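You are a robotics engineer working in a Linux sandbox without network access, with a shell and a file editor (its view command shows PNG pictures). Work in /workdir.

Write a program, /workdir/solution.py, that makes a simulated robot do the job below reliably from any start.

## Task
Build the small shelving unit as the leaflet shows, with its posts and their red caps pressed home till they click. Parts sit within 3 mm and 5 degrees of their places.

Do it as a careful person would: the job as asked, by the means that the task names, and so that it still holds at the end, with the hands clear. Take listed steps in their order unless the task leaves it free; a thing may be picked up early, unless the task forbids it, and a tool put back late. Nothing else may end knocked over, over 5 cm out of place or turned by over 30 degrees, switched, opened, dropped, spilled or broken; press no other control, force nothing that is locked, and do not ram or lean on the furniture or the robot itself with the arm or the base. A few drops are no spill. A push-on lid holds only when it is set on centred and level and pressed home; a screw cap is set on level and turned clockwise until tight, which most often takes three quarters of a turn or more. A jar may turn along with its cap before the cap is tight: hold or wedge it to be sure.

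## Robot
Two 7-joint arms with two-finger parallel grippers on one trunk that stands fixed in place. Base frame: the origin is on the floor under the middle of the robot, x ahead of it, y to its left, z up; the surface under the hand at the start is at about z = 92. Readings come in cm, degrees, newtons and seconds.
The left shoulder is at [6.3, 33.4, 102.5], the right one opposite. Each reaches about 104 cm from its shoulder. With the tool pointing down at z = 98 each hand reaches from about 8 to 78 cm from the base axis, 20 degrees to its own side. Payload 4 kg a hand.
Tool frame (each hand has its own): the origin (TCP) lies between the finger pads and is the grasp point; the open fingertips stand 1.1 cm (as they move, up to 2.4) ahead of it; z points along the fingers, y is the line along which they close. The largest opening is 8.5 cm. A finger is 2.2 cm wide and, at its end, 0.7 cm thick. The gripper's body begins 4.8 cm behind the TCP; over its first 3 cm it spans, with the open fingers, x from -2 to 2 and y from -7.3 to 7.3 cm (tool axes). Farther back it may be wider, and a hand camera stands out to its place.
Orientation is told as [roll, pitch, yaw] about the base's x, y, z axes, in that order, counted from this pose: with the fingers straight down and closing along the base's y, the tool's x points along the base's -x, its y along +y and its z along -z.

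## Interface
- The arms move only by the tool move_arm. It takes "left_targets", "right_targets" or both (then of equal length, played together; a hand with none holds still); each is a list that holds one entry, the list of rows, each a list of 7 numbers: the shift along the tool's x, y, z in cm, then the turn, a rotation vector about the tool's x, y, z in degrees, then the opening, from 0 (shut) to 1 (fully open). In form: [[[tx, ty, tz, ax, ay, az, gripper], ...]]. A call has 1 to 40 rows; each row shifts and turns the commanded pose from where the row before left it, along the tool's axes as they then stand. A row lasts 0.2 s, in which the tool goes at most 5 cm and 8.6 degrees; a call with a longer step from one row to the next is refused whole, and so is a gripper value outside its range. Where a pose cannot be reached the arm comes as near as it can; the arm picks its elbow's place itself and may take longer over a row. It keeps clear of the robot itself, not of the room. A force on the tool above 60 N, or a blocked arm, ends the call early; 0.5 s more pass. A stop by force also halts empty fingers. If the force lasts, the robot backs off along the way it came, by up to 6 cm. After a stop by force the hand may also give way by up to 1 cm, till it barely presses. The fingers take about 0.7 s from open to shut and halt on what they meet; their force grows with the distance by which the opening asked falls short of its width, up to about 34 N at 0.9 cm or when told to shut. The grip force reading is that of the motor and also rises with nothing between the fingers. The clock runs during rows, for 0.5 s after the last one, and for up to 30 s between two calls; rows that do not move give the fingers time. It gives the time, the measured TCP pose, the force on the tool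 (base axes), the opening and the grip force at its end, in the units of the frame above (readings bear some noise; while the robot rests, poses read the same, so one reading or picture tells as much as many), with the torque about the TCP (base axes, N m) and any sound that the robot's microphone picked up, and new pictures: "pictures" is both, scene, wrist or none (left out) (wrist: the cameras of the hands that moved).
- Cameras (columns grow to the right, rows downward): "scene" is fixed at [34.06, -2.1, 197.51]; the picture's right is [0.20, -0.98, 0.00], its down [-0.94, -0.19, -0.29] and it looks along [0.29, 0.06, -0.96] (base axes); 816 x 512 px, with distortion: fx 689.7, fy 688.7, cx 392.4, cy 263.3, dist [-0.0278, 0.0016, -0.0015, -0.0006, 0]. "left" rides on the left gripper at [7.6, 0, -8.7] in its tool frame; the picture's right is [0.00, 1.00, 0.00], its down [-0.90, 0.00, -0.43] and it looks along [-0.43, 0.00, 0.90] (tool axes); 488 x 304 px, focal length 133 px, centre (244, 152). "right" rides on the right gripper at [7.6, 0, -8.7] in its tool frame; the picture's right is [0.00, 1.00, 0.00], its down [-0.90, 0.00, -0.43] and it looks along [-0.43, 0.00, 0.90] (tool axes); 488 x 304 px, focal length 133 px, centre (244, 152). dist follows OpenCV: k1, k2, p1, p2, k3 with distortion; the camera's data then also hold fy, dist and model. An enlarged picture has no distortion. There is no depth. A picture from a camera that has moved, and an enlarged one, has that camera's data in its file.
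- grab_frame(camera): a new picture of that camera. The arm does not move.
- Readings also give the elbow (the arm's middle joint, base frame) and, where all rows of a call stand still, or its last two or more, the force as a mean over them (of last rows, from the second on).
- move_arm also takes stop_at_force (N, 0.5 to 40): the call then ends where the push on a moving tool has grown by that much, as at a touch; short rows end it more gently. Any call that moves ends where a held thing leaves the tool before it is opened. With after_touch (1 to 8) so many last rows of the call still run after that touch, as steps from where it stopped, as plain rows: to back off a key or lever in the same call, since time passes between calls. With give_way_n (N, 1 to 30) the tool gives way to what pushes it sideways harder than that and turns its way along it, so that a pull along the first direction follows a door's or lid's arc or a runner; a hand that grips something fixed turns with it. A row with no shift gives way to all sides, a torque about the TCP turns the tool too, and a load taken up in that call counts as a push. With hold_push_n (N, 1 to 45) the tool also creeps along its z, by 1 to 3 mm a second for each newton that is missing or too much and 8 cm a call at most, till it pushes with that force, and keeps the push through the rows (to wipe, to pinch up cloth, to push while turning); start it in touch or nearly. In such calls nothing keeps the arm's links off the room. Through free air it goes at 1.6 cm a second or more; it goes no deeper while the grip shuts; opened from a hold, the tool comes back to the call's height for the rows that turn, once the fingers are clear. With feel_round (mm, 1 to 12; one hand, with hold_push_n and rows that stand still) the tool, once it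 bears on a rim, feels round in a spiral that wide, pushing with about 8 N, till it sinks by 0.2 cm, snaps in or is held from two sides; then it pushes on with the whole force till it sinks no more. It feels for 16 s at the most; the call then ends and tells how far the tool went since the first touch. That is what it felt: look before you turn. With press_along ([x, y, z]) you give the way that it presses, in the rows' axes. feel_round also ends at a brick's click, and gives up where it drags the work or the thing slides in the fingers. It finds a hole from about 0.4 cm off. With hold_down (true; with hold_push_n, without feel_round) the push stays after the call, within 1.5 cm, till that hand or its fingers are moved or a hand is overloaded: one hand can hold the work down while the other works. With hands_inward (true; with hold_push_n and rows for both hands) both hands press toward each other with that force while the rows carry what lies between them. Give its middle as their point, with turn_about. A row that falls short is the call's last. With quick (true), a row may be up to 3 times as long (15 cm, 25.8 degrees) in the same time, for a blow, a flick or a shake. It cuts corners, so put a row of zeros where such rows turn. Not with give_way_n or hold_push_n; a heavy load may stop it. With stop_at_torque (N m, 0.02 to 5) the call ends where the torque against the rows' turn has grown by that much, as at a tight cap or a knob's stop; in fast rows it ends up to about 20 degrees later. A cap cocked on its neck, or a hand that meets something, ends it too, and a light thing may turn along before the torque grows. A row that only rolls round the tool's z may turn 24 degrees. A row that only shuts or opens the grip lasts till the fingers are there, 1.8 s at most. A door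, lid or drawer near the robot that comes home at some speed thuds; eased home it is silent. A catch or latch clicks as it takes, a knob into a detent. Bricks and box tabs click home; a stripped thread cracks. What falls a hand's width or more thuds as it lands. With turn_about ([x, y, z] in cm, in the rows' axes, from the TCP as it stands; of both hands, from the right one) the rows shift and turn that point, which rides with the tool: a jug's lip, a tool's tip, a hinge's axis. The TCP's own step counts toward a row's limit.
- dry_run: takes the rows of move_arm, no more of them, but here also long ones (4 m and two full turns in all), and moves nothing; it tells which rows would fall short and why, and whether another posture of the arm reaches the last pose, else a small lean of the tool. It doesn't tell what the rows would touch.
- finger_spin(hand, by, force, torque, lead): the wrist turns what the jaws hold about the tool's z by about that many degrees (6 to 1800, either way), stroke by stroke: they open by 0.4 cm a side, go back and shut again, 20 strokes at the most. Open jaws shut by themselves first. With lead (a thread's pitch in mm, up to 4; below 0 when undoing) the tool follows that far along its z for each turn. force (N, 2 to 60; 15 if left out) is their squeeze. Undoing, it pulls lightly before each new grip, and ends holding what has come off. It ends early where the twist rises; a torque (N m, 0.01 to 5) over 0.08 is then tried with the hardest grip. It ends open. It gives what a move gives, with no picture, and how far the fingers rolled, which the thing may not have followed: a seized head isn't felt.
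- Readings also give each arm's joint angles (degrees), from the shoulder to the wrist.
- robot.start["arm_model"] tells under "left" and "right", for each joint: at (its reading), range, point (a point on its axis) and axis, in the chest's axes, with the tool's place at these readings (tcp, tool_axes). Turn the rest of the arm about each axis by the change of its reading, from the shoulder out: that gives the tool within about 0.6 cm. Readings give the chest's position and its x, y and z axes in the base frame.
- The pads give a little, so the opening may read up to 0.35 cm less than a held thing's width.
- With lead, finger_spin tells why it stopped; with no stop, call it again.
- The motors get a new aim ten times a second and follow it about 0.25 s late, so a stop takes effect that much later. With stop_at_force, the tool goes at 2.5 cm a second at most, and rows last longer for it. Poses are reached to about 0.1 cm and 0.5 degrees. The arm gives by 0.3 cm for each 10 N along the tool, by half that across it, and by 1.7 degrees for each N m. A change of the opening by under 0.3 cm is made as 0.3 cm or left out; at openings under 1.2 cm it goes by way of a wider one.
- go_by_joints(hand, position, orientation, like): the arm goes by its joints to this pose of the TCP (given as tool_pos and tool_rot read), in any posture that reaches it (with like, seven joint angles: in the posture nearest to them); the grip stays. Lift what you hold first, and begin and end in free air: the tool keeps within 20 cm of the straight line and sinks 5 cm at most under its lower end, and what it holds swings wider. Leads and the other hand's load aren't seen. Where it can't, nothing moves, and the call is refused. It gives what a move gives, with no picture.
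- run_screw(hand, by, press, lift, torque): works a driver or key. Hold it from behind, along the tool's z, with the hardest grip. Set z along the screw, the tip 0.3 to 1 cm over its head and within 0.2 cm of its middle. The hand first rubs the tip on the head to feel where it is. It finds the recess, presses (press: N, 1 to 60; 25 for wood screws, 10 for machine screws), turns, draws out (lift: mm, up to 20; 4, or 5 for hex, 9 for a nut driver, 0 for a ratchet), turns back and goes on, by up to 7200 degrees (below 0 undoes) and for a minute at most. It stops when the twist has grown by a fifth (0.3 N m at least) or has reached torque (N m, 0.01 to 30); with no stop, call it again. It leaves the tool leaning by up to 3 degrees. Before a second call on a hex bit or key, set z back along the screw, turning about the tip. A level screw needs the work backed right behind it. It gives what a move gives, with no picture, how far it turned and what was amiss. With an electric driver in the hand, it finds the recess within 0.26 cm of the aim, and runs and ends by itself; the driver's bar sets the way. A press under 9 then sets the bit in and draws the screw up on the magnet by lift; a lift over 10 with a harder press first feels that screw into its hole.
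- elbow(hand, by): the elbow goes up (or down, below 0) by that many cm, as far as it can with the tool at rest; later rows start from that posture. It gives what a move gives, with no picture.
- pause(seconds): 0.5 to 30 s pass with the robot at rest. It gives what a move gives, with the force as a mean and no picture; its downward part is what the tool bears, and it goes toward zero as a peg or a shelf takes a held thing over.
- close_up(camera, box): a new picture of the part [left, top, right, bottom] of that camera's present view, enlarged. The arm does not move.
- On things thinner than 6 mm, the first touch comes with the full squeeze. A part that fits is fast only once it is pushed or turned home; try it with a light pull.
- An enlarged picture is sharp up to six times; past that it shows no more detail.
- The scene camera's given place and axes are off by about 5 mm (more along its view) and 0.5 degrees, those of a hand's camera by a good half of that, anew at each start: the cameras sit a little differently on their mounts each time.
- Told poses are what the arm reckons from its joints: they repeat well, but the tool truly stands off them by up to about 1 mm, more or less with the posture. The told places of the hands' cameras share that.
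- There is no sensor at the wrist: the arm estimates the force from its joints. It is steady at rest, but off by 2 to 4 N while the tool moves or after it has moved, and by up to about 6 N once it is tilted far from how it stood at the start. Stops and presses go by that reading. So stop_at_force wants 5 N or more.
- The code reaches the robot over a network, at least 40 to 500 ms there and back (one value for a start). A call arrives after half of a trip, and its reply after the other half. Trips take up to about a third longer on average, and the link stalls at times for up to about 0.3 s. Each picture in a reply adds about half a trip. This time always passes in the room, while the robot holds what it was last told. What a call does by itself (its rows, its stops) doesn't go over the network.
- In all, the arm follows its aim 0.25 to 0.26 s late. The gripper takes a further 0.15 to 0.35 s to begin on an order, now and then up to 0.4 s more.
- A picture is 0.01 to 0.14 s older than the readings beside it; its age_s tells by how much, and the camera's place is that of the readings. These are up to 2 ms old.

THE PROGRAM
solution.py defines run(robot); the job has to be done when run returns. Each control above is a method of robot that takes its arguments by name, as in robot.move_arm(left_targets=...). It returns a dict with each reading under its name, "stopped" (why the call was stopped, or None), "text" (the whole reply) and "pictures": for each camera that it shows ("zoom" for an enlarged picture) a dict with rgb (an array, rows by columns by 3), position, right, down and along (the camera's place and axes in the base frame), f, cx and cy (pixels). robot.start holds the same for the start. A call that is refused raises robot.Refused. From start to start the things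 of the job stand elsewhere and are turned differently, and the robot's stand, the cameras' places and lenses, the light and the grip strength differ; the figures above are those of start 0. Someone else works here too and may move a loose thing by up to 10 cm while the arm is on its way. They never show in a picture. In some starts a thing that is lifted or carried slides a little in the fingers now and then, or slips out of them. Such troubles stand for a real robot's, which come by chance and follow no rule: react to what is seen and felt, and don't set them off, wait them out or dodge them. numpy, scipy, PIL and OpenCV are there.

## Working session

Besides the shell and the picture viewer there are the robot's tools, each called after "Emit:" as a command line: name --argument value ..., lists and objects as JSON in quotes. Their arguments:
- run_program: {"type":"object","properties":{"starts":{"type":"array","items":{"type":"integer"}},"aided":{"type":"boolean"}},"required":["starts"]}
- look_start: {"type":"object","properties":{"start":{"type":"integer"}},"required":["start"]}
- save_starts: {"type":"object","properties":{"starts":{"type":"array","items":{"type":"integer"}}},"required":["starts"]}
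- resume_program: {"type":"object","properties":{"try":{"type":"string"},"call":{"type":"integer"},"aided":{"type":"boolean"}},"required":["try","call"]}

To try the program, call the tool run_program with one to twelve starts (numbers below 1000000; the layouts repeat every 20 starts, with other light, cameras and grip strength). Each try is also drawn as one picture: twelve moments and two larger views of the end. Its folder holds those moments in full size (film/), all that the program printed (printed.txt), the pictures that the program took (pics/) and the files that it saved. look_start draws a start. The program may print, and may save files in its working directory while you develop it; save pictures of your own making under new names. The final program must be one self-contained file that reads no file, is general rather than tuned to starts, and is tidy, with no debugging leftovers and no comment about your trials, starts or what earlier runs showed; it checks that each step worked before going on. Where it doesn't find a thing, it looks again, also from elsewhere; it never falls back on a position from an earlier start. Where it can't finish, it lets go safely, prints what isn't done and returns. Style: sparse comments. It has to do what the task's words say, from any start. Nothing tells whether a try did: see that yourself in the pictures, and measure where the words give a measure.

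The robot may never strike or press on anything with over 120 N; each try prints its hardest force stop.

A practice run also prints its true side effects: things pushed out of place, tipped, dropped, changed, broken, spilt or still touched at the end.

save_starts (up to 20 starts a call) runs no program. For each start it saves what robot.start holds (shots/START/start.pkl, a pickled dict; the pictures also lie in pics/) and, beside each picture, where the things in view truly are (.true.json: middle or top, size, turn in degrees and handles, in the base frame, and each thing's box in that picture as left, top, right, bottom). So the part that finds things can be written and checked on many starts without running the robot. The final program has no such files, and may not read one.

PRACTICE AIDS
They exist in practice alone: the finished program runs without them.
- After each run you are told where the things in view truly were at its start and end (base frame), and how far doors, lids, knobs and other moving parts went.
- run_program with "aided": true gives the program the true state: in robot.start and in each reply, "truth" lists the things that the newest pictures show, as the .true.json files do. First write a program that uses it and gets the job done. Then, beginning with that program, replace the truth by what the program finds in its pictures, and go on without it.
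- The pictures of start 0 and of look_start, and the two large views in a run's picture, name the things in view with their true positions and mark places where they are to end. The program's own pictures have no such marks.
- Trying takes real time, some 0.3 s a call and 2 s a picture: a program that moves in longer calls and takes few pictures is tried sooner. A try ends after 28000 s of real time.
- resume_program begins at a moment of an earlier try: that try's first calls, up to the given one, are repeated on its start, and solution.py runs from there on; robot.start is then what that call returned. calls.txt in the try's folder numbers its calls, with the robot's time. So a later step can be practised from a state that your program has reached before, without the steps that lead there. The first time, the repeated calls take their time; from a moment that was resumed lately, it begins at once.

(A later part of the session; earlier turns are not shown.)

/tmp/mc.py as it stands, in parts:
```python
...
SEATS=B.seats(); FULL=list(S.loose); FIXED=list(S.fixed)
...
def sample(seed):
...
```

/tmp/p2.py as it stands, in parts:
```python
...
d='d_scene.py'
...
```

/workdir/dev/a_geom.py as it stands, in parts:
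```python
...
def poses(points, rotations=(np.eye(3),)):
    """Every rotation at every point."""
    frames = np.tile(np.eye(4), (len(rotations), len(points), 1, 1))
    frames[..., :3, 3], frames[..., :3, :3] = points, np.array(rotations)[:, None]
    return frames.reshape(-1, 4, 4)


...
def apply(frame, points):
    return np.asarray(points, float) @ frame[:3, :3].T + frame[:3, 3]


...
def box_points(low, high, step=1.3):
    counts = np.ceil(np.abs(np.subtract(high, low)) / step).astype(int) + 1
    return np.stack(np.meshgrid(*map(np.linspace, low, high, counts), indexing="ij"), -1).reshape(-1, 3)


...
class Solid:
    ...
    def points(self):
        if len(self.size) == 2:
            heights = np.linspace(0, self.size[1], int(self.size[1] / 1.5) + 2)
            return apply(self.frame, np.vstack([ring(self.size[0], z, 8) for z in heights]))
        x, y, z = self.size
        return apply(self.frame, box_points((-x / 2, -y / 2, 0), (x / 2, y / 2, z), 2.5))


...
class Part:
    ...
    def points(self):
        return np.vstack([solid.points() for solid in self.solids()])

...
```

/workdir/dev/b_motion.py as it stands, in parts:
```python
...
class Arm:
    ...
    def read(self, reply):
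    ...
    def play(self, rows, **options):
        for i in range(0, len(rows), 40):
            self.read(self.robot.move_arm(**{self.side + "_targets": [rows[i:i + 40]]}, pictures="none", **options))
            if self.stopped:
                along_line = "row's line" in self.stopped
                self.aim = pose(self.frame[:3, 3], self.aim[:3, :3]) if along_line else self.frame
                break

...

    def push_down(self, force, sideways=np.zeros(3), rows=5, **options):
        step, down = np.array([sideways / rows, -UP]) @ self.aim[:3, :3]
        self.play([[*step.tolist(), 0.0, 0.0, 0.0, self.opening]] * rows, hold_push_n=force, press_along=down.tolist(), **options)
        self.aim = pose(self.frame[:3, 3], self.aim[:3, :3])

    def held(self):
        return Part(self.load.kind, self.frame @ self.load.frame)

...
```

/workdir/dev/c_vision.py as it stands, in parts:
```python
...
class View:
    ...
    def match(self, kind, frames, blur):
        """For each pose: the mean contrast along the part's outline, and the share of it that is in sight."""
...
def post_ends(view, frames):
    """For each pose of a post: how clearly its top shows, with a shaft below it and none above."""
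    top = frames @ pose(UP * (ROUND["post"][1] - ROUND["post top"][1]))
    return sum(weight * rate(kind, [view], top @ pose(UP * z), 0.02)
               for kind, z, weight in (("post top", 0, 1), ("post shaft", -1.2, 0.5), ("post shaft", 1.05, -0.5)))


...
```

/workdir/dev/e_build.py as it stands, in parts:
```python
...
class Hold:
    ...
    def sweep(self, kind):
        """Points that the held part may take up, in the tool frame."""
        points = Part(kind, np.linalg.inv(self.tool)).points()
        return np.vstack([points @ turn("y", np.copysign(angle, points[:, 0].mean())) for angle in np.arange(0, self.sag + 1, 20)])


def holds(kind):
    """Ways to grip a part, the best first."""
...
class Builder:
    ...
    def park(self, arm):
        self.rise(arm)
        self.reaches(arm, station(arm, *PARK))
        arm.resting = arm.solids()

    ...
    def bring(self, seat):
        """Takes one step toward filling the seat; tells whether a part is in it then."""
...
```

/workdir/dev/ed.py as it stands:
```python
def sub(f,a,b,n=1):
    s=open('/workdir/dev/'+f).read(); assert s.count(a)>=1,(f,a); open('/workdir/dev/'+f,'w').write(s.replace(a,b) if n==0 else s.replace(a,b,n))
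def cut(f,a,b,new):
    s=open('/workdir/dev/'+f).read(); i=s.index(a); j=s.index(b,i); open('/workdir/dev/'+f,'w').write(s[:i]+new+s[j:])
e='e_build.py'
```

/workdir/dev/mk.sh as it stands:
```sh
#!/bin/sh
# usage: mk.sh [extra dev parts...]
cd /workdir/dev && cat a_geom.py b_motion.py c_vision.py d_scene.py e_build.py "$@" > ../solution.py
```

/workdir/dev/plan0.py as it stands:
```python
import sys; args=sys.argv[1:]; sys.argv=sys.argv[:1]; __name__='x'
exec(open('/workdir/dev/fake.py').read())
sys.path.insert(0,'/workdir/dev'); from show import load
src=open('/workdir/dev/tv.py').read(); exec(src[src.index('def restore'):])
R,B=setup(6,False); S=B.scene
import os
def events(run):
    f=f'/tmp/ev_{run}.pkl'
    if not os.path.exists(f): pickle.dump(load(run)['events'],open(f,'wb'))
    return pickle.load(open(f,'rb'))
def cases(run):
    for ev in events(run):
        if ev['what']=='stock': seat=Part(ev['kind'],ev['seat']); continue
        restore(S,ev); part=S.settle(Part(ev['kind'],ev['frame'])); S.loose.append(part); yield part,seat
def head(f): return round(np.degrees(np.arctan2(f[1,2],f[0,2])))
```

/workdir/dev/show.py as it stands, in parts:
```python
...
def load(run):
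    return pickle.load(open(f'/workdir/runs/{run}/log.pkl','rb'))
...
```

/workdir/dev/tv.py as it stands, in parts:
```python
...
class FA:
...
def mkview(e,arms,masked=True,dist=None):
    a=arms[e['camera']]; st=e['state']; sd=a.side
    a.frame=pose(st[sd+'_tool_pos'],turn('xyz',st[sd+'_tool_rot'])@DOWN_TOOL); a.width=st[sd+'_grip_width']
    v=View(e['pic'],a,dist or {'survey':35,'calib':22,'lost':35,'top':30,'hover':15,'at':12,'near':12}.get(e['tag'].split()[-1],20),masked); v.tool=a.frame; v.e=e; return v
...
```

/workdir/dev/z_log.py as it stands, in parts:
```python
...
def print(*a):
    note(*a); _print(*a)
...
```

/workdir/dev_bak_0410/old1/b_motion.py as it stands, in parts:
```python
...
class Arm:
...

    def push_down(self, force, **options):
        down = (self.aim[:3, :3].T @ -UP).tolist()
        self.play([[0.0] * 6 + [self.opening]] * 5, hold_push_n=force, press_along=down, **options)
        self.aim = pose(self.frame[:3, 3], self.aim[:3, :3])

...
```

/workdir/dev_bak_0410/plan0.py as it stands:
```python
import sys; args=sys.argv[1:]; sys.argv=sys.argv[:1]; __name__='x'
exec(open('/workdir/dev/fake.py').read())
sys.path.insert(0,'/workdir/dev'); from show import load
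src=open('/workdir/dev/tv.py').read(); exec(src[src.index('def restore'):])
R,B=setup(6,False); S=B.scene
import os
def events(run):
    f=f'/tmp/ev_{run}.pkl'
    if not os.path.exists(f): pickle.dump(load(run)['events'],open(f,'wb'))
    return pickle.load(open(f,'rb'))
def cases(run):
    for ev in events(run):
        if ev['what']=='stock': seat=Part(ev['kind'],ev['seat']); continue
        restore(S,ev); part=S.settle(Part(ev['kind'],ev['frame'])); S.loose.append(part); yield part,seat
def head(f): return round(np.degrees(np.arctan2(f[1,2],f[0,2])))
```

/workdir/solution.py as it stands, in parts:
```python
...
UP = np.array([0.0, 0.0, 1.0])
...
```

```bash
cat > /tmp/t70.py <<'EOF'
import sys
A=sys.argv[1:]; sys.argv=sys.argv[:1]
exec(open('/tmp/mc.py').read())
_g=Builder.grasp
def g(s,arm,part,hold): print('   grasp',arm.side,part.middle,hold.tool[:3,3],hold.tool[:3,2],'w %.1f sag %.0f'%(hold.width,hold.sag),end=''); _g(s,arm,part,hold); 
Builder.grasp=g
_p=Builder.put_down
def p(s,arm,spot):
    pts=apply(arm.frame,arm.hold.sweep(spot.kind)); own=arm.held().points()
    print(' -> put',spot.middle,'low %.1f own %.1f'%(pts[:,2].min(),own[:,2].min())); _p(s,arm,spot)
Builder.put_down=p
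for seed in eval(A[0]):
    k,part=sample(seed); seat=SEATS[k]; S.loose=[q for q in S.loose if q.kind!=part.kind or q is part]
    print(seed,part.kind,part.middle); t=time.time()
    try:
        for i in range(4):
            if B.bring(seat): print('   done'); break
    except Trouble as x: print('   ',x)
    for a in B.arms: a.load=None
    B.park(B.active); print('   %.0fs'%(time.time()-t),flush=True)
EOF
cd /tmp && export OMP_NUM_THREADS=1 OPENBLAS_NUM_THREADS=1 && timeout 560 python /tmp/t70.py "[0,1,4,5,6,7,13,14,21,31,35,36]" 2>&1 | cut -c1-220
```

```text
0 cap [ 58.2 -12.   94.2]
   grasp right [ 58.2 -12.   94.2] [-1.7 -0.9  0.9] [ 0.8  0.6 -0. ] w 1.8 sag 0 -> put [37.  -0.5 93. ] low 99.2 own 99.2
   grasp right [37.  -0.5 93. ] [-1.7  0.   1.9] [ 1.   0.  -0.2] w 1.9 sag 0   done
   4s
1 short spacer [68.9 -6.7 94.2]
   grasp right [68.9 -6.7 94.2] [-2.1  0.   2.6] [ 0.9  0.  -0.3] w 2.0 sag 0 -> put [37.  -0.5 93. ] low 102.2 own 102.2
   grasp right [37.  -0.5 93. ] [-1.7  0.   3.9] [ 0.9  0.  -0.4] w 2.0 sag 0   done
   13s
4 long spacer [64.7 -0.3 95. ]
    no long spacer is in reach
   8s
5 long spacer [73.4 -8.2 94.2]
   grasp right [73.4 -8.2 94.2] [-2.   0.2  3.5] [ 0.9 -0.2 -0.3] w 4.0 sag 0 -> put [37.  -0.5 93. ] low 99.2 own 99.2
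   grasp right [37.  -0.5 93. ] [-1.7  0.   5.8] [ 0.9  0.  -0.4] w 2.0 sag 0   done
   10s
6 short spacer [46.6 -7.2 93. ]
   grasp right [46.6 -7.2 93. ] [-1.5 -1.5  2.3] [ 0.8  0.6 -0. ] w 4.5 sag 0 -> put [37.  -0.5 93. ] low 96.6 own 96.6
   grasp left [37.  -0.5 93. ] [-1.7  0.   3.9] [ 0.9  0.  -0.4] w 2.0 sag 0   done
   4s
7 cap [72.5  2.  94.2]
    no cap is in reach
   35s
13 cap [71.6 -6.1 94.2]
   grasp right [71.6 -6.1 94.2] [-1.7 -0.9 -0.7] [0.8 0.3 0.6] w 2.5 sag 0 -> put [ 51.9 -11.6  94.2] low 111.2 own 111.2
   grasp right [ 51.9 -11.6  94.2] [-2.1  0.   0.9] [1. 0. 0.] w 1.8 sag 0 -> put [37.  -0.5 93. ] low 96.2 own 96.2
   grasp right [37.  -0.5 93. ] [-1.7  0.   1.9] [ 1.   0.  -0.2] w 1.9 sag 0   done
   19s
14 post [ 47.7 -14.6  92.6]
    no post is in reach
   3s
21 post [47.8 17.8 92.6]
    no post is in reach
   3s
31 short spacer [ 62.2 -27.3  94.2]
   grasp right [ 62.2 -27.3  94.2] [-1.7  0.   4.1] [ 0.8  0.  -0.6] w 2.0 sag 0   done
   2s
35 post [ 75.3 -28.6  93.8]
   grasp right [ 75.3 -28.6  93.8] [-1.9  0.  18.1] [ 1.  0. -0.] w 1.2 sag 90 -> put [37.  -0.5 92.6] low 96.3 own 111.2
   grasp right [37.  -0.5 92.6] [-2.   0.  11.4] [ 1.   0.  -0.2] w 1.2 sag 0   done
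   7s
36 post [ 75.3 -29.8  93.8]
   grasp right [ 75.3 -29.8  93.8] [-2.1  0.   3.4] [0.9 0.  0.3] w 1.2 sag 110 -> put [37.  -0.5 92.6] low 97.3 own 109.7
   grasp right [37.  -0.5 92.6] [-2.   0.  11.4] [ 1.   0.  -0.2] w 1.2 sag 0   done
   9s
```

```bash
cd /workdir/dev && python - <<'EOF'
from ed import *
sub('b_motion.py','''    def push_down(self, force, sideways=np.zeros(3), rows=5, **options):
        step, down = np.array([sideways / rows, -UP]) @ self.aim[:3, :3]
        self.play([[*step.tolist(), 0.0, 0.0, 0.0, self.opening]] * rows, hold_push_n=force, press_along=down.tolist(), **options)
''','''    def push_down(self, force, **options):
        down = -UP @ self.aim[:3, :3]
        self.play([[0.0] * 6 + [self.opening]] * 5, hold_push_n=force, press_along=down.tolist(), **options)
''')
EOF
./mk.sh z_log.py && python -c "import ast;ast.parse(open('/workdir/solution.py').read())" && cp -r /workdir/dev /workdir/dev_bak_0600
```

```text
(no output)
```

Emit:
run_program --starts '[63,64,65,66,67,68]'

```text
start 63: the program ran to its end; ended at 1767 s after 739 calls; force stops 0; side effects: none; picture: runs/022_start63/film.png
truly, at the start (base frame, cm): short spacer middle [59.5, -11.0, 95.4], turned -90.0 degrees; short spacer middle [59.5, -17.2, 95.4], turned -90.0 degrees; short spacer middle [59.5, -23.4, 95.4], turned -90.0 degrees; short spacer middle [59.5, -29.6, 95.4], turned -90.0 degrees; basket shelf middle [63.0, 28.1, 94.3], turned 0.0 degrees; long spacer middle [66.5, -11.0, 96.4], turned -90.0 degrees; long spacer middle [66.5, -17.2, 96.4], turned -90.0 degrees; long spacer middle [66.5, -23.4, 96.4], turned -90.0 degrees; long spacer middle [66.5, -29.6, 96.4], turned -90.0 degrees; basket shelf middle [63.0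, 43.1, 94.3], turned 0.0 degrees; steel post middle [73.5, -11.0, 102.7], turned -90.0 degrees; steel post middle [73.5, -17.2, 102.7], turned -90.0 degrees; steel post middle [73.5, -23.4, 102.7], turned -90.0 degrees; steel post middle [73.5, -29.6, 102.7], turned -90.0 degrees; post cap middle [53.0, -11.0, 94.1], turned -90.0 degrees; post cap middle [53.0, -17.2, 94.1], turned -90.0 degrees
truly, at the end (base frame, cm): short spacer middle [67.1, -1.0, 98.4], turned 29.0 degrees; short spacer middle [57.0, 17.0, 98.4], turned -60.0 degrees; short spacer middle [57.1, -1.1, 98.4], turned -51.0 degrees; basket shelf middle [62.0, 8.0, 101.8], turned -90.0 degrees; long spacer middle [67.1, -1.0, 106.1], turned 10.0 degrees; long spacer middle [57.0, 17.0, 106.1], turned -28.0 degrees; long spacer middle [57.0, -1.1, 106.1], turned -49.0 degrees; basket shelf middle [62.0, 8.0, 110.5], turned -90.0 degrees; steel post middle [66.9, 17.0, 103.5], turned -59.0 degrees; steel post middle [67.0, -1.0, 103.5], turned -80.0 degrees; post cap middle [66.9, 17.0, 112.7], turned -44.0 degrees; post cap middle [67.0, -1.0, 112.7], turned -15.0 degrees; post cap middle [56.9, 16.9, 112.7], turned -10.0 degrees; post cap middle [57.0, -1.1, 112.7], turned -19.0 degrees; raisin box middle [29.7, -53.8, 98.7], turned 0.0 degrees; can of soup middle [42.8, -54.0, 97.5], turned -70.0 degrees
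placed post clicked False
press_home post [ 57.01  -1.11 103.47] ax [0. 0. 1.] clicked False
The post doesn't click; turning it end for end.
grasp right post [ 57.01  -1.11 103.47] ax [ 0. -0. -1.] hold [-1.94  0.    9.64] [ 1.    0.   -0.07] 
Looking round again: the post can't be gripped.
TRUTH []
FOUND [([45.5, -11.6, 93.4], 85)] missing 0 cpu 164
grasp right post [ 45.51 -11.65  93.42] ax [ 0.83 -0.55  0.09] hold [-2.02  0.   11.36] [ 0.98  0.   -0.17] 
placed post clicked False
press_home post [ 57.01  -1.11 103.47] ax [0. 0. 1.] clicked False
The post doesn't click; turning it end for end.
grasp right post [ 57.01  -1.11 103.47] ax [ 0. -0. -1.] hold [-1.94  0.    9.64] [ 1.    0.   -0.07] 
Looking round again: the long spacer slipped from the fingers.
TRUTH []
FOUND [] missing 0 cpu 230
Looking round again: the cap is not where it was.
TRUTH []
FOUND [] missing 0 cpu 258
The shelving unit is built.
cpu 285 pictures 186 calls 739

start 64: the program ran to its end; ended at 1053 s after 545 calls; force stops 0; side effects: none; picture: runs/022_start64/film.png
truly, at the start (base frame, cm): short spacer middle [59.5, -11.0, 95.4], turned -90.0 degrees; short spacer middle [59.5, -17.2, 95.4], turned -90.0 degrees; short spacer middle [59.5, -23.4, 95.4], turned -90.0 degrees; short spacer middle [59.5, -29.6, 95.4], turned -90.0 degrees; basket shelf middle [63.0, 28.1, 94.3], turned 0.0 degrees; long spacer middle [66.5, -11.0, 96.4], turned -90.0 degrees; long spacer middle [66.5, -17.2, 96.4], turned -90.0 degrees; long spacer middle [66.5, -23.4, 96.4], turned -90.0 degrees; long spacer middle [66.5, -29.6, 96.4], turned -90.0 degrees; basket shelf middle [63.0, 43.1, 94.3], turned 0.0 degrees; steel post middle [73.5, -11.0, 102.7], turned -90.0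 degrees; steel post middle [73.5, -17.2, 102.7], turned -90.0 degrees; steel post middle [73.5, -23.4, 102.7], turned -90.0 degrees; steel post middle [73.5, -29.6, 102.7], turned -90.0 degrees; post cap middle [53.0, -11.0, 94.1], turned -90.0 degrees; post cap middle [53.0, -17.2, 94.1], turned -90.0 degrees
truly, at the end (base frame, cm): short spacer middle [67.0, -1.0, 98.4], turned -19.0 degrees; short spacer middle [57.0, 17.0, 98.4], turned -59.0 degrees; short spacer middle [56.9, -1.0, 98.4], turned -51.0 degrees; basket shelf middle [62.0, 7.9, 101.8], turned -90.0 degrees; long spacer middle [67.0, 17.0, 106.1], turned -9.0 degrees; long spacer middle [66.9, -1.0, 106.1], turned 9.0 degrees; long spacer middle [57.0, 17.0, 106.1], turned -40.0 degrees; long spacer middle [57.0, -1.0, 106.1], turned -50.0 degrees; basket shelf middle [62.1, 8.0, 110.5], turned -90.0 degrees; steel post middle [67.0, 17.0, 103.5], turned -60.0 degrees; steel post middle [67.0, -1.0, 103.5], turned -79.0 degrees; post cap middle [67.0, 17.0, 112.7], turned -104.0 degrees; post cap middle [67.0, -1.0, 112.7], turned -30.0 degrees; post cap middle [57.0, 17.0, 112.7], turned -10.0 degrees; post cap middle [57.0, -1.0, 112.7], turned -19.0 degrees; raisin box middle [29.7, -53.8, 98.7], turned 0.0 degrees
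Looking round again: the cap is not where it was.
TRUTH []
FOUND [] missing 0 cpu 123
The shelving unit is built.
cpu 147 pictures 132 calls 545

start 65: the program ran to its end; ended at 1036 s after 504 calls; force stops 0; side effects: none; picture: runs/022_start65/film.png
truly, at the start (base frame, cm): short spacer middle [59.5, -11.0, 95.4], turned -90.0 degrees; short spacer middle [59.5, -17.2, 95.4], turned -90.0 degrees; short spacer middle [59.5, -23.4, 95.4], turned -90.0 degrees; short spacer middle [59.5, -29.6, 95.4], turned -90.0 degrees; basket shelf middle [63.0, 28.1, 94.3], turned 0.0 degrees; long spacer middle [66.5, -11.0, 96.4], turned -90.0 degrees; long spacer middle [66.5, -17.2, 96.4], turned -90.0 degrees; long spacer middle [66.5, -23.4, 96.4], turned -90.0 degrees; long spacer middle [66.5, -29.6, 96.4], turned -90.0 degrees; basket shelf middle [63.0, 43.1, 94.3], turned 0.0 degrees; steel post middle [73.5, -11.0, 102.7], turned -90.0 degrees; steel post middle [73.5, -17.2, 102.7], turned -90.0 degrees; steel post middle [73.5, -23.4, 102.7], turned -90.0 degrees; steel post middle [73.5, -29.6, 102.7], turned -90.0 degrees; post cap middle [53.0, -11.0, 94.1], turned -90.0 degrees; post cap middle [53.0, -17.2, 94.1], turned -90.0 degrees
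truly, at the end (base frame, cm): short spacer middle [67.0, -1.0, 98.4], turned -20.0 degrees; short spacer middle [57.0, 17.0, 98.4], turned -59.0 degrees; short spacer middle [57.0, -1.0, 98.4], turned -53.0 degrees; basket shelf middle [61.9, 8.0, 101.8], turned -90.0 degrees; long spacer middle [67.0, 16.9, 106.1], turned -10.0 degrees; long spacer middle [67.0, -1.0, 106.1], turned 9.0 degrees; long spacer middle [57.0, 17.0, 106.1], turned -40.0 degrees; long spacer middle [57.0, -1.0, 106.1], turned -47.0 degrees; basket shelf middle [61.9, 7.9, 110.5], turned -90.0 degrees; steel post middle [67.0, 17.0, 103.5], turned -57.0 degrees; steel post middle [67.0, -1.0, 103.5], turned -80.0 degrees; post cap middle [67.0, 17.0, 112.7], turned -72.0 degrees; post cap middle [67.0, -1.0, 112.7], turned -119.0 degrees; post cap middle [57.0, 17.0, 112.7], turned -109.0 degrees; post cap middle [57.0, -1.0, 112.7], turned -21.0 degrees; raisin box middle [29.7, -53.8, 98.7], turned 0.0 degrees
The shelving unit is built.
cpu 131 pictures 116 calls 504

start 66: the program ran to its end; ended at 927 s after 505 calls; force stops 0; side effects: none; picture: runs/022_start66/film.png
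truly, at the start (base frame, cm): short spacer middle [59.5, -11.0, 95.4], turned -90.0 degrees; short spacer middle [59.5, -17.2, 95.4], turned -90.0 degrees; short spacer middle [59.5, -23.4, 95.4], turned -90.0 degrees; short spacer middle [59.5, -29.6, 95.4], turned -90.0 degrees; basket shelf middle [63.0, 28.1, 94.3], turned 0.0 degrees; long spacer middle [66.5, -11.0, 96.4], turned -90.0 degrees; long spacer middle [66.5, -17.2, 96.4], turned -90.0 degrees; long spacer middle [66.5, -23.4, 96.4], turned -90.0 degrees; long spacer middle [66.5, -29.6, 96.4], turned -90.0 degrees; basket shelf middle [63.0, 43.1, 94.3], turned 0.0 degrees; steel post middle [73.5, -11.0, 102.7], turned -90.0 degrees; steel post middle [73.5, -17.2, 102.7], turned -90.0 degrees; steel post middle [73.5, -23.4, 102.7], turned -90.0 degrees; steel post middle [73.5, -29.6, 102.7], turned -90.0 degrees; post cap middle [53.0, -11.0, 94.1], turned -90.0 degrees; post cap middle [53.0, -17.2, 94.1], turned -90.0 degrees
truly, at the end (base frame, cm): short spacer middle [67.0, -1.0, 98.4], turned -20.0 degrees; short spacer middle [57.1, 17.0, 98.4], turned -60.0 degrees; short spacer middle [57.0, -1.0, 98.4], turned -51.0 degrees; basket shelf middle [62.0, 8.1, 101.8], turned -90.0 degrees; long spacer middle [67.0, 17.0, 106.1], turned -9.0 degrees; long spacer middle [67.0, -1.0, 106.1], turned 9.0 degrees; long spacer middle [57.1, 17.0, 106.1], turned -40.0 degrees; long spacer middle [57.0, -1.0, 106.1], turned -49.0 degrees; basket shelf middle [61.9, 8.0, 110.5], turned -90.0 degrees; steel post middle [67.0, 17.0, 103.5], turned -59.0 degrees; steel post middle [67.0, -1.0, 103.5], turned -80.0 degrees; steel post middle [57.0, 17.0, 103.5], turned -50.0 degrees; post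 cap middle [67.0, 17.0, 112.7], turned -61.0 degrees; post cap middle [67.0, -1.0, 112.7], turned -120.0 degrees; post cap middle [57.0, 17.0, 112.7], turned -109.0 degrees; post cap middle [57.0, -1.0, 112.7], turned -20.0 degrees
The shelving unit is built.
cpu 130 pictures 116 calls 505

start 67: the program ran to its end; ended at 1137 s after 598 calls; force stops 0; side effects: none; picture: runs/022_start67/film.png
truly, at the start (base frame, cm): short spacer middle [59.5, -11.0, 95.4], turned -90.0 degrees; short spacer middle [59.5, -17.2, 95.4], turned -90.0 degrees; short spacer middle [59.5, -23.4, 95.4], turned -90.0 degrees; short spacer middle [59.5, -29.6, 95.4], turned -90.0 degrees; basket shelf middle [63.0, 28.1, 94.3], turned 0.0 degrees; long spacer middle [66.5, -11.0, 96.4], turned -90.0 degrees; long spacer middle [66.5, -17.2, 96.4], turned -90.0 degrees; long spacer middle [66.5, -23.4, 96.4], turned -90.0 degrees; long spacer middle [66.5, -29.6, 96.4], turned -90.0 degrees; basket shelf middle [63.0, 43.1, 94.3], turned 0.0 degrees; steel post middle [73.5, -11.0, 102.7], turned -90.0 degrees; steel post middle [73.5, -17.2, 102.7], turned -90.0 degrees; steel post middle [73.5, -23.4, 102.7], turned -90.0 degrees; steel post middle [73.5, -29.6, 102.7], turned -90.0 degrees; post cap middle [53.0, -11.0, 94.1], turned -90.0 degrees; post cap middle [53.0, -17.2, 94.1], turned -90.0 degrees
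truly, at the end (base frame, cm): short spacer middle [67.1, -1.0, 98.4], turned -19.0 degrees; short spacer middle [57.0, 16.9, 98.4], turned -59.0 degrees; short spacer middle [57.1, -1.0, 98.4], turned -54.0 degrees; basket shelf middle [62.0, 7.9, 101.8], turned -90.0 degrees; long spacer middle [67.0, -1.1, 106.1], turned 11.0 degrees; long spacer middle [57.0, 17.0, 106.1], turned -27.0 degrees; long spacer middle [57.0, -1.1, 106.1], turned -49.0 degrees; basket shelf middle [62.0, 8.0, 110.5], turned -90.0 degrees; steel post middle [67.0, 17.0, 103.5], turned -60.0 degrees; steel post middle [67.0, -1.0, 103.5], turned -80.0 degrees; post cap middle [67.0, 17.0, 112.7], turned -62.0 degrees; post cap middle [67.0, -1.0, 112.7], turned -31.0 degrees; post cap middle [57.0, 17.0, 112.7], turned -10.0 degrees; post cap middle [57.0, -1.0, 112.7], turned -43.0 degrees; raisin box middle [29.7, -53.8, 98.7], turned 0.0 degrees; can of soup middle [42.8, -54.0, 97.5], turned -70.0 degrees
Looking round again: the short spacer slipped from the fingers.
TRUTH []
FOUND [([46.6, 13.6, 92.9], 90)] missing 0 cpu 73
grasp left short spacer [46.6  13.55 92.93] ax [0.05 1.   0.  ] hold [-1.93  0.    2.25] [1. 0. 0.] 
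put_down short spacer [37.   -0.5  92.93] ax [0. 1. 0.]
grasp left short spacer [37.   -0.5  92.93] ax [0. 1. 0.] hold [-1.73  0.    3.91] [ 0.91  0.   -0.42] 
Looking round again: the cap is not where it was.
TRUTH []
FOUND [] missing 0 cpu 139
The shelving unit is built.
cpu 163 pictures 150 calls 598

start 68: the program ran to its end; ended at 967 s after 493 calls; force stops 0; side effects: none; picture: runs/022_start68/film.png
truly, at the start (base frame, cm): short spacer middle [59.5, -11.0, 95.4], turned -90.0 degrees; short spacer middle [59.5, -17.2, 95.4], turned -90.0 degrees; short spacer middle [59.5, -23.4, 95.4], turned -90.0 degrees; short spacer middle [59.5, -29.6, 95.4], turned -90.0 degrees; basket shelf middle [63.0, 28.1, 94.3], turned 0.0 degrees; long spacer middle [66.5, -11.0, 96.4], turned -90.0 degrees; long spacer middle [66.5, -17.2, 96.4], turned -90.0 degrees; long spacer middle [66.5, -23.4, 96.4], turned -90.0 degrees; long spacer middle [66.5, -29.6, 96.4], turned -90.0 degrees; basket shelf middle [63.0, 43.1, 94.3], turned 0.0 degrees; steel post middle [73.5, -11.0, 102.7], turned -90.0 degrees; steel post middle [73.5, -17.2, 102.7], turned -90.0 degrees; steel post middle [73.5, -23.4, 102.7], turned -90.0 degrees; steel post middle [73.5, -29.6, 102.7], turned -90.0 degrees; post cap middle [53.0, -11.0, 94.1], turned -90.0 degrees; post cap middle [53.0, -17.2, 94.1], turned -90.0 degrees
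truly, at the end (base frame, cm): short spacer middle [67.0, -1.0, 98.4], turned -16.0 degrees; short spacer middle [57.0, 17.0, 98.4], turned -19.0 degrees; short spacer middle [57.0, -1.0, 98.4], turned -50.0 degrees; basket shelf middle [62.0, 8.1, 101.8], turned -90.0 degrees; long spacer middle [67.0, 17.0, 106.1], turned -10.0 degrees; long spacer middle [67.0, -1.0, 106.1], turned 9.0 degrees; long spacer middle [57.0, 17.0, 106.1], turned -40.0 degrees; long spacer middle [57.0, -1.0, 106.1], turned -48.0 degrees; basket shelf middle [62.0, 7.9, 110.5], turned -90.0 degrees; steel post middle [67.0, 17.0, 103.5], turned -50.0 degrees; steel post middle [67.0, -1.0, 103.5], turned -70.0 degrees; steel post middle [57.0, 17.0, 103.5], turned -79.0 degrees; post cap middle [67.0, 17.0, 112.7], turned -71.0 degrees; post cap middle [67.0, -1.0, 112.7], turned -119.0 degrees; post cap middle [57.0, 17.0, 112.7], turned -110.0 degrees; post cap middle [57.0, -1.0, 112.7], turned -20.0 degrees
The shelving unit is built.
cpu 135 pictures 114 calls 493
```

```bash
cd /workdir/runs/022_start63 && ls && n=$(grep -n "=== FILL post" moves.txt | sed -n 4p | cut -d: -f1) && sed -n "$n,+75p" moves.txt | cut -c1-260
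```

```text
calls.txt
film
film.png
log.pkl
moves.txt
pics
printed.txt
solution.py
=== FILL post [-9.   5.   0.8]
grasp right post [ 73.53 -29.76 102.67] ax [0. 0. 1.] hold [-0.52  0.    9.8 ] [ 0.87  0.   -0.5 ] 
  #125 314s mo r [56.54, 16.94, 116.88] [0.7, 59.9, -169.4] F [-0.6, -0.2, -1.5] w 3.23 0.0   
  #126 318s go r [73.13, -29.46, 116.48] [-0.2, 59.9, 139.9] F [0.2, 2.1, -0.9] w 3.23 0.1 dq 2  
refine  post [ 73.5  -29.73 102.67] ax [0. 0. 1.] moved [-0.03  0.03  0.  ] turned 0.0 score 0.51 
  #129 320s mo r [73.12, -29.31, 116.48] [-0.2, 59.9, 140.0] F [0.6, 1.6, -0.7] w 3.23 0.0   
  #130 327s mo r [73.11, -29.39, 103.0] [0.0, 59.9, 140.1] F [-0.2, 0.9, 0.7] w 3.23 0.1  {'stop_at_force': 10} 
  #131 328s mo r [73.14, -29.44, 102.95] [0.2, 60.2, 139.9] F [0.8, 1.8, 0.2] w 3.23 0.1   
  #132 330s mo r [73.13, -29.43, 102.96] [0.1, 60.2, 139.8] F [1.3, 2.0, 0.4] w 1.16 37.0   
  #133 331s mo r [73.08, -29.48, 108.91] [0.3, 60.1, 139.9] F [-0.4, -0.1, -1.6] w 1.16 37.0   
  #134 334s go r [69.77, -23.82, 115.26] [0.5, 60.0, 144.0] F [0.5, 0.4, -1.8] w 1.16 36.5 dq 1  
  #135 336s go r [66.39, -18.05, 117.13] [0.0, 60.0, 147.7] F [0.2, 0.8, -3.7] w 1.16 37.1 dq 1  
  #136 337s go r [63.16, -12.34, 117.31] [-0.4, 59.9, 151.2] F [0.3, 0.0, -1.9] w 1.16 37.2 dq 1  
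  #137 338s go r [59.83, -6.68, 115.74] [0.4, 60.0, 156.0] F [-0.3, -0.4, -1.6] w 1.16 37.2 dq 1  
  #138 340s go r [56.32, -1.07, 111.22] [1.1, 61.3, 160.5] F [-2.0, -1.6, 19.6] w 1.44 36.2 dq 2  ['heard: thud']
  #139 341s mo r [56.45, -1.27, 111.27] [2.1, 60.7, 166.3] F [-1.4, -2.3, 7.5] w 1.4 37.0   
  #141 343s mo r [56.31, -0.97, 111.21] [1.3, 61.1, 160.6] F [-3.6, -0.7, 20.0] w 1.44 36.9   
load slid [-0.    0.    0.42]
  #143 345s mo r [56.48, -0.87, 106.85] [0.0, 59.9, 159.9] F [-4.8, -0.6, 18.1] w 1.72 34.1   
  #144 346s mo r [56.48, -0.74, 106.74] [-0.4, 59.8, 159.7] F [-5.9, 0.3, 20.8] w 1.76 33.2   
  #145 349s mo r [56.5, -1.34, 103.16] [2.7, 61.2, 161.1] F [-2.5, -5.8, -0.1] w 1.16 36.4  {'stop_at_force': 10} ['STOP 10 (right force on the tool changed by as much as was asked; the']
lower post True [ 0.08 -0.69 -0.17]
  #146 351s mo r [56.38, -1.3, 101.92] [2.1, 62.5, 160.3] F [-7.5, -5.8, 15.3] w 1.2 37.3  {'hold_push_n': 20} 
sight_stack [61.96  7.93 93.17] shift 0.10 score 0.44 1 views
  #148 354s mo r [56.47, -1.31, 101.89] [2.2, 62.7, 160.4] F [-3.0, -0.1, -2.1] w 2.24 0.0   
  #149 357s mo r [56.09, -0.42, 117.73] [0.7, 60.7, 160.0] F [0.5, -0.1, -1.8] w 2.24 0.1   
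placed post clicked False
sight_stack [62.02  7.93 93.17] shift 0.05 score 0.40 1 views
rate post 0.34
  #153 362s mo r [56.09, -0.43, 117.72] [0.7, 60.7, 160.0] F [0.5, -0.2, -1.8] w 0.0 27.4   
  #154 366s go r [56.53, -0.51, 118.0] [16.6, 39.5, 175.7] F [0.6, 1.9, -2.1] w 0.0 27.8 dq 0  
  #155 369s go r [56.98, -0.75, 118.18] [12.4, 20.8, -171.1] F [0.5, 1.0, -0.7] w 0.0 27.2 dq 2  
  #156 371s go r [57.42, -0.93, 118.46] [0.2, 14.9, -150.1] F [0.8, -1.0, -0.2] w 0.0 27.8 dq 0  
  #157 373s mo r [57.38, -0.82, 118.48] [-0.3, 15.1, -150.3] F [1.7, -1.7, 0.3] w 0.0 27.7   
  #158 375s mo r [57.39, -0.92, 114.51] [-0.3, 15.1, -150.2] F [0.5, 0.3, 2.0] w 0.0 27.8  {'stop_at_force': 6} 
  #159 377s mo r [57.42, -0.95, 118.49] [-0.3, 15.1, -150.2] F [-1.0, 0.8, -0.6] w 0.0 28.1   
press_home post [ 57.01  -1.11 103.47] ax [0. 0. 1.] clicked False
The post doesn't click; turning it end for end.
grasp right post [ 57.01  -1.11 103.47] ax [ 0. -0. -1.] hold [-1.94  0.    9.64] [ 1.    0.   -0.07] 
  #160 380s mo r [57.42, -0.95, 118.5] [0.2, 14.9, -150.1] F [-1.1, 0.7, -1.4] w 2.28 0.2   
  #161 383s go r [56.65, -0.75, 118.43] [34.7, -7.4, -124.8] F [-0.7, 0.5, 0.5] w 2.28 0.0 dq 1  
  #162 386s go r [55.98, -0.59, 118.45] [58.2, -45.8, -107.0] F [-0.5, 1.0, -2.0] w 2.28 0.1 dq 1  
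  #163 388s go r [55.21, -0.44, 118.36] [178.5, -85.9, 161.2] F [-1.5, -0.5, -2.5] w 2.28 0.1 dq 1  
  #164 390s mo r [55.21, -0.43, 118.37] [177.6, -86.0, 162.2] F [-1.5, -0.5, -2.5] w 2.28 0.1   
  #165 396s mo r [55.28, -0.51, 103.34] [-178.9, -86.2, 159.0] F [-1.9, 0.4, -1.1] w 2.28 0.1  {'stop_at_force': 10} 
  #166 398s mo r [55.19, -0.42, 103.35] [-179.5, -86.2, 159.7] F [-1.4, -0.1, -1.9] w 2.28 0.1   
  #167 399s mo r [55.16, -0.44, 103.28] [178.0, -85.8, 162.1] F [-1.6, 0.0, -1.8] w 0.0 29.9   
  #168 401s mo r [55.16, -0.44, 103.28] [178.0, -85.8, 162.1] F [-1.7, 0.1, -1.8] w 2.28 0.0   
  #169 403s mo r [55.18, -0.46, 118.31] [178.0, -85.9, 162.1] F [-1.2, 0.4, -2.6] w 2.28 0.0   
  #170 405s go r [55.12, -0.83, 118.33] [-177.8, -86.0, 167.6] F [-0.3, 0.2, -2.2] w 2.28 0.1 dq 1  
  #171 407s mo r [55.08, -0.68, 118.33] [-177.5, -86.0, 167.3] F [-0.6, 0.5, -2.1] w 2.28 0.1   
  #172 414s mo r [55.21, -0.7, 103.26] [176.1, -86.1, 173.8] F [-0.5, 0.6, -1.3] w 2.28 0.0  {'stop_at_force': 10} 
  #173 415s mo r [55.1, -0.78, 103.4] [-176.7, -86.0, 166.6] F [-1.1, 1.0, -1.5] w 2.28 0.1   
  #174 416s mo r [55.11, -0.78, 103.4] [-177.1, -86.0, 166.9] F [-1.0, 1.0, -1.4] w 0.0 29.8   
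  #175 418s mo r [55.11, -0.78, 103.4] [-177.1, -86.0, 166.9] F [-1.1, 0.9, -1.4] w 2.28 0.1   
  #176 420s mo r [55.12, -0.81, 118.31] [-177.1, -86.0, 167.0] F [-1.0, 0.7, -1.9] w 2.28 0.1   
  #177 422s go r [55.12, -0.8, 118.3] [-177.2, -86.0, 167.0] F [-1.1, 0.7, -2.0] w 2.28 0.1 dq 1  
  #178 423s mo r [55.11, -0.7, 118.31] [175.6, -86.2, 174.3] F [-1.3, -0.1, -1.6] w 2.28 0.0   
  #179 430s mo r [55.27, -0.72, 103.25] [175.9, -86.1, 174.0] F [-3.1, 1.3, -1.2] w 2.28 0.1  {'stop_at_force': 10} 
  #180 431s mo r [55.04, -0.73, 103.37] [-176.9, -86.0, 166.8] F [-2.9, 1.3, -1.7] w 2.28 0.0   
  #181 433s mo r [55.06, -0.73, 103.38] [-177.3, -86.0, 167.1] F [-2.8, 1.3, -1.6] w 0.0 30.1   
  #182 434s mo r [55.06, -0.73, 103.38] [-177.3, -86.0, 167.1] F [-2.9, 1.3, -1.7] w 2.28 0.1   
  #183 436s mo r [55.06, -0.7, 118.3] [-177.6, -86.2, 167.5] F [-3.0, 0.7, -1.4] w 2.28 0.0   
Looking round again: the post can't be gripped.
  #184 438s mo r [55.06, -0.71, 118.25] [-177.5, -86.0, 167.4] F [-3.0, 0.6, -1.6] w 3.0 0.1   
  #185 440s mo r [55.08, -0.7, 127.29] [-177.2, -86.1, 167.1] F [-0.9, 0.9, -3.8] w 3.0 0.0   
TRUTH []
  #187 444s go r [48.05, -12.49, 125.5] [57.2, -46.6, -110.7] F [0.4, 1.5, -0.5] w 3.0 0.0 dq 1  
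  #188 447s go r [41.04, -24.25, 123.67] [34.1, -8.0, -141.6] F [2.9, 1.5, -0.7] w 3.0 0.0 dq 3  
  #189 450s go r [34.01, -35.94, 121.97] [0.1, 15.0, -179.9] F [0.7, -0.4, -1.5] w 3.0 0.1 dq 1  
  #191 453s go r [49.9, -32.07, 122.03] [0.1, 24.8, 179.9] F [-0.3, -0.4, -1.5] w 3.0 0.0 dq 2  
  #193 458s go r [63.9, -30.05, 122.12] [0.2, 25.1, -109.7] F [-2.8, -0.1, 0.5] w 3.0 0.1 dq 1  
  #195 465s go r [49.98, -8.08, 122.04] [0.3, 24.8, -179.7] F [1.9, -0.9, -0.7] w 3.0 0.1 dq 3  
  #197 468s go r [34.02, -12.05, 121.94] [0.1, 14.9, -179.9] F [0.7, 0.6, -2.2] w 3.0 0.1 dq 1  
  #199 473s go r [36.02, -46.02, 125.98] [-0.2, 14.9, 179.8] F [1.1, 1.4, 1.2] w 3.0 0.0 dq 3  
  #200 475s go l [34.01, 35.96, 121.98] [0.0, 15.0, -179.9] F [2.7, 2.0, -0.7] w 8.53 0.0 dq 1  
```

```bash
cd /workdir/dev && cat show.py && timeout 100 python show.py 022_start63 140 142 147 150 151 152
```

```text
import pickle, sys, numpy as np, cv2
def load(run):
    return pickle.load(open(f'/workdir/runs/{run}/log.pkl','rb'))
def grid(ims, cols=3, size=(488,304), out='/workdir/pics/m.png'):
    ims=[cv2.resize(i,size,interpolation=cv2.INTER_AREA if i.shape[1]>size[0] else cv2.INTER_CUBIC) for i in ims]
    while len(ims)%cols: ims.append(ims[0]*0)
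    cv2.imwrite(out,np.vstack([np.hstack(ims[i:i+cols]) for i in range(0,len(ims),cols)])[...,::-1])
def label(im,t):
    im=np.ascontiguousarray(im).copy(); cv2.putText(im,t,(4,14),0,0.5,(0,255,0)); return im
if __name__=='__main__':
    L=load(sys.argv[1])['log']
    ns=[int(a) for a in sys.argv[2:]]
    if not ns: print([(e['n'],e['tag']) for e in L])
    else: grid([label(e['pic']['rgb'],f"{e['n']} {e['tag']}") for e in L if e['n'] in ns])
```

View /workdir/pics/m.png

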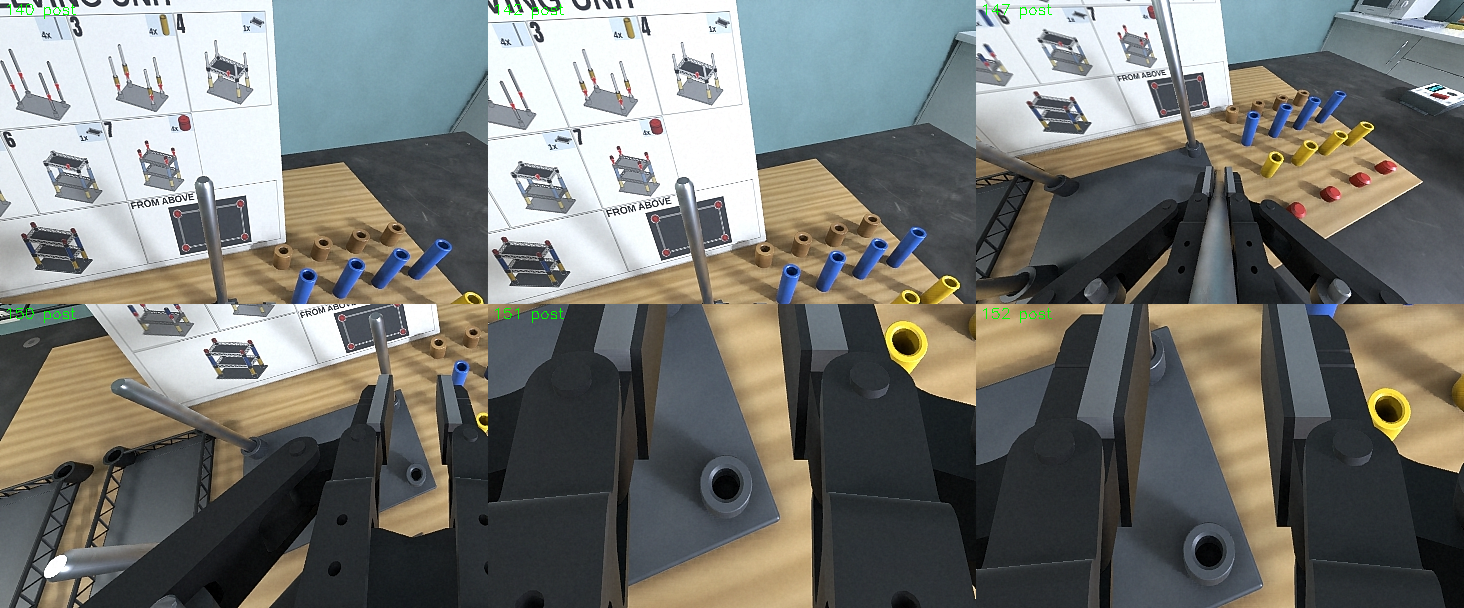

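```bash
cd /workdir/dev && cat tv.py tv2.py; cat > /tmp/t71.py <<'EOF'
import re,glob,numpy as np
rows=[]
for f in sorted(glob.glob('/workdir/runs/0[12]*/moves.txt')):
    run=f.split('/')[-2]
    if int(run[:3])<12: continue
    w0=None; kind=None
    for l in open(f):
        if l.startswith('=== FILL'): kind=l[9:14]
        m=re.match(r'\s+#(\d+) \d+s (\w\w) (\w) \[.*?\] \[.*?\] F \[(.*?)\] w ([\d.]+) ([\d.]+)(.*)',l)
        if not m: continue
        F=np.array(eval(m[4])); w=float(m[5]); g=float(m[6])
        if g<15 or w<0.1: w0=None; continue
        if w0 is None: w0=w
        if m[2]=='go': rows.append((run,int(m[1]),kind,round(np.linalg.norm(F),1),round(w-w0,2),m[7][-40:]))
print(len(rows))
for k in ('post ','short','long ','shelf','cap ['):
    r=[x for x in rows if x[2]==k]
    print(k,len(r),np.percentile([x[3] for x in r],[50,99]).round(1),np.percentile([x[4] for x in r],[1,50,99]))
for x in rows:
    if x[3]>7.5 or abs(x[4])>0.08 or 'heard' in x[5]: print(x)
EOF
timeout 100 python /tmp/t71.py | head -50; grep -h "heard" /workdir/runs/0[12]*/moves.txt | grep -o "heard[^']*" | sort | uniq -c; grep -h "load slid" /workdir/runs/0[12]*/moves.txt | wc -l
```

```text
"""offline helpers: exec the modules and wrap logged pictures"""
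import sys, pickle, time
sys.path.insert(0,'/workdir/dev')
for f in ('a_geom','b_motion','c_vision','d_scene','e_build'): exec(compile(open(f'/workdir/dev/{f}.py').read(),f,'exec'))
from show import load, grid, label
np.set_printoptions(precision=2,suppress=True,linewidth=200)
class FA:
    def __init__(s,side): s.side=side; s.mount=np.zeros(6)
def mkview(e,arms,masked=True,dist=None):
    a=arms[e['camera']]; st=e['state']; sd=a.side
    a.frame=pose(st[sd+'_tool_pos'],turn('xyz',st[sd+'_tool_rot'])@DOWN_TOOL); a.width=st[sd+'_grip_width']
    v=View(e['pic'],a,dist or {'survey':35,'calib':22,'lost':35,'top':30,'hover':15,'at':12,'near':12}.get(e['tag'].split()[-1],20),masked); v.tool=a.frame; v.e=e; return v
def draw(v,parts,scale=1,gamma=0.7,mask=True):
    im=(255*(v.rgb/255)**gamma).astype(np.uint8)
    if mask: im[v.hidden>0]=im[v.hidden>0]*0.7+np.array([60,0,60])
    im=cv2.resize(im,None,fx=scale,fy=scale,interpolation=cv2.INTER_CUBIC)
    for p in parts:
        eye=apply(np.linalg.inv(p.frame),v.frame[:3,3])[None]
        for f,l in outline(p.kind,eye):
            for s in l[0]:
                q=(v.project(apply(p.frame,s))+0.5)*scale-0.5
                if np.abs(q).max()<5000: cv2.polylines(im,[(q*16).astype(np.int32)],False,(0,255,0) if f!='dark' else (255,0,255),1,cv2.LINE_AA,4)
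    return im
note=print
def restore(S,ev):
    d=pickle.loads(ev['scene']); S.base=Part('base',d['base']); S.board=Solid(*d['board'])
    for n in('fixed','loose','built'): setattr(S,n,[Part(*p) for p in d[n]])
    return S
import sys; sys.path.insert(0,'/workdir/dev')
from tv import *
def getviews(D,arms,n0,n1,first):
    V=[mkview(x,arms,dist=35) for x in D['log'] if n0<x['n']<=n1 and x['camera']!='scene']
    for v in V:
        for f in first:
            if np.linalg.norm(v.told-f.told)<2: v.earlier=f
    return V
def prep(run):
    D=load(run); arms={s:FA(s) for s in('left','right')}
    for s in arms: arms[s].mount=D['mounts'][s]
    first=[mkview(x,arms,dist=35) for x in D['log'][:10]]
    return D,arms,first
if __name__=='__main__':
    D,arms,first=prep('018_start51'); ev=[e for e in D['events'] if e['what']=='examine'][-1]
    S=restore(Scene(),ev); S.find_clutter(first); print([c.frame[:2,3].round().tolist() for c in S.clutter])
    V=[mkview(x,arms,dist=26) for x in D['log'] if ev['n']<x['n']<ev['n']+6]; t=time.time()
    p,s=S.identify(Part('cap',ev['frame']),V); print(p.middle,p.axis,s,time.time()-t)
    D,arms,first=prep('018_start50'); E=D['events']; k=[i for i,e in enumerate(E) if e['what']=='stock']
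    print([(E[i]['n'],E[i+1]['n']) for i in k])
    ev=E[k[4]]; S=restore(Scene(),ev); S.find_clutter(first); print(len(S.clutter))
    V=getviews(D,arms,ev['n'],ev['n']+60,first)[:10]; del D
    seat=Part('shelf',S.base.frame@ev['seat']); t=time.time(); F=S.fallen_shelves(seat); print(len(F),time.time()-t)
    for g in S.guesses('shelf',V,seat): print(g.middle,g.axis,np.degrees(np.arctan2(g.frame[1,0],g.frame[0,0])).round(),rate('shelf',V,g.frame[None],0.08),time.time()-t)
2180
post  411 [2.7 8.8] [0.   0.   0.04]
short 328 [2.2 6.6] [-0.04  0.    0.  ]
long  288 [2.1 5.6] [-0.06  0.    0.  ]
shelf 232 [3.2 6.1] [0. 0. 0.]
cap [ 293 [2.2 5.4] [0. 0. 0.]
('014_start30', 157, None, np.float64(8.3), 0.0, ' q [62, 26, -9, 85, 56, 73, -83] dq 1  ')
('014_start39', 745, None, np.float64(37.9), 0.0, "86, -2, 52, 9] dq 2  ['stops so far: 1']")
('014_start39', 746, None, np.float64(2.7), 0.0, "dq 3  ['heard: thud', 'stops so far: 1']")
('016_start43', 119, 'post ', np.float64(9.1), 0.0, ' dq 2  ')
('016_start43', 140, 'post ', np.float64(9.0), 0.0, ' dq 0  ')
('016_start43', 168, 'post ', np.float64(9.1), 0.0, ' dq 1  ')
('016_start43', 217, 'post ', np.float64(9.0), 0.0, ' dq 1  ')
('022_start63', 138, 'post ', np.float64(19.8), 0.28, " dq 2  ['heard: thud']")
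    294 heard: snap
     27 heard: thud
      1 heard: thud, thud
385
```

```bash
cat > /tmp/t72.py <<'EOF'
import sys; sys.path.insert(0,'/workdir/dev')
from tv import *
import re,glob
H=holds('post')[0]
for d in sorted(glob.glob('/workdir/runs/02[02]_*')):
    run=d.split('/')[-1]
    L=open(d+'/moves.txt').read().split('\n'); ns=[]; hold=None
    for i,l in enumerate(L):
        if l.startswith('grasp'): hold=l
        if l.startswith('load slid') and ' post ' in hold and '9.8 ]' in hold:
            n=int(re.match(r'\s+#(\d+)',L[i-1])[1]); ns.append((n-1,n+1,l[10:]))
    if not ns: continue
    D=load(run); arms={s:FA(s) for s in('left','right')}
    for s in arms: arms[s].mount=D['mounts'][s]
    E={e['n']:e for e in D['log']}; out=[]
    for a,b,t in ns:
        slides = box_points((0, -0.2, -3), (0, 0.2, 1.5), 0.04); sc=[]
        for n in (a,b):
            v=mkview(E[n],arms,False,dist=12); F=v.tool@np.linalg.inv(H.tool); v.scale=v.f/np.linalg.norm(apply(F,UP*17.7)-v.told[:3,3])
            sc.append(post_ends(v,F@poses(slides)))
        tot=sc[0]+sc[1]-0.06*np.abs(slides[:,2]); k=np.argmax(tot); out.append('%.2f: %.2f %.2f'%(slides[k,2],sc[0][k],sc[1][k]))
    print(run,out,flush=True); del D,E
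EOF
cd /tmp; export OMP_NUM_THREADS=1 OPENBLAS_NUM_THREADS=1; timeout 500 python /tmp/t72.py
```

```text
020_start57 ['-0.01: 0.54 0.69', '0.07: 0.79 0.43', '-0.05: 0.39 0.43']
020_start58 ['-0.01: 0.49 0.65', '-0.13: 0.79 0.77', '-0.17: 0.65 0.76', '0.03: 0.80 0.35']
020_start59 ['0.03: 0.57 0.67', '0.03: 0.69 0.77', '-0.01: 0.58 0.75', '-0.05: 0.83 0.64']
020_start60 ['-0.05: 0.48 0.74', '-1.37: 0.81 0.71', '-0.13: 0.64 0.90', '0.03: 0.59 0.53']
020_start61 ['-0.05: 0.61 0.61', '0.07: 0.82 0.54', '-0.01: 0.66 0.76', '-0.01: 0.63 0.47']
022_start63 ['-0.05: 0.56 0.61', '-0.13: 0.82 0.71', '-0.01: 0.34 0.76', '0.42: 0.27 0.40']
022_start64 ['0.19: 0.68 0.58', '0.07: 0.77 0.69', '0.07: 0.60 0.73', '-0.09: 0.63 0.52']
022_start65 ['0.03: 0.65 0.76', '-0.13: 0.64 0.76', '-0.09: 0.75 0.63', '0.03: 0.58 0.42']
022_start66 ['-0.09: 0.82 0.90', '-0.01: 0.59 0.80', '-0.01: 0.69 0.82', '0.03: 0.63 0.53']
022_start67 ['-0.05: 0.61 0.71', '-0.13: 0.75 0.77', '-0.13: 0.67 0.61', '-0.01: 0.52 0.76']
022_start68 ['-0.01: 0.47 0.64', '0.03: 0.91 0.38', '-0.01: 0.85 0.65', '-0.01: 0.53 0.59']
```

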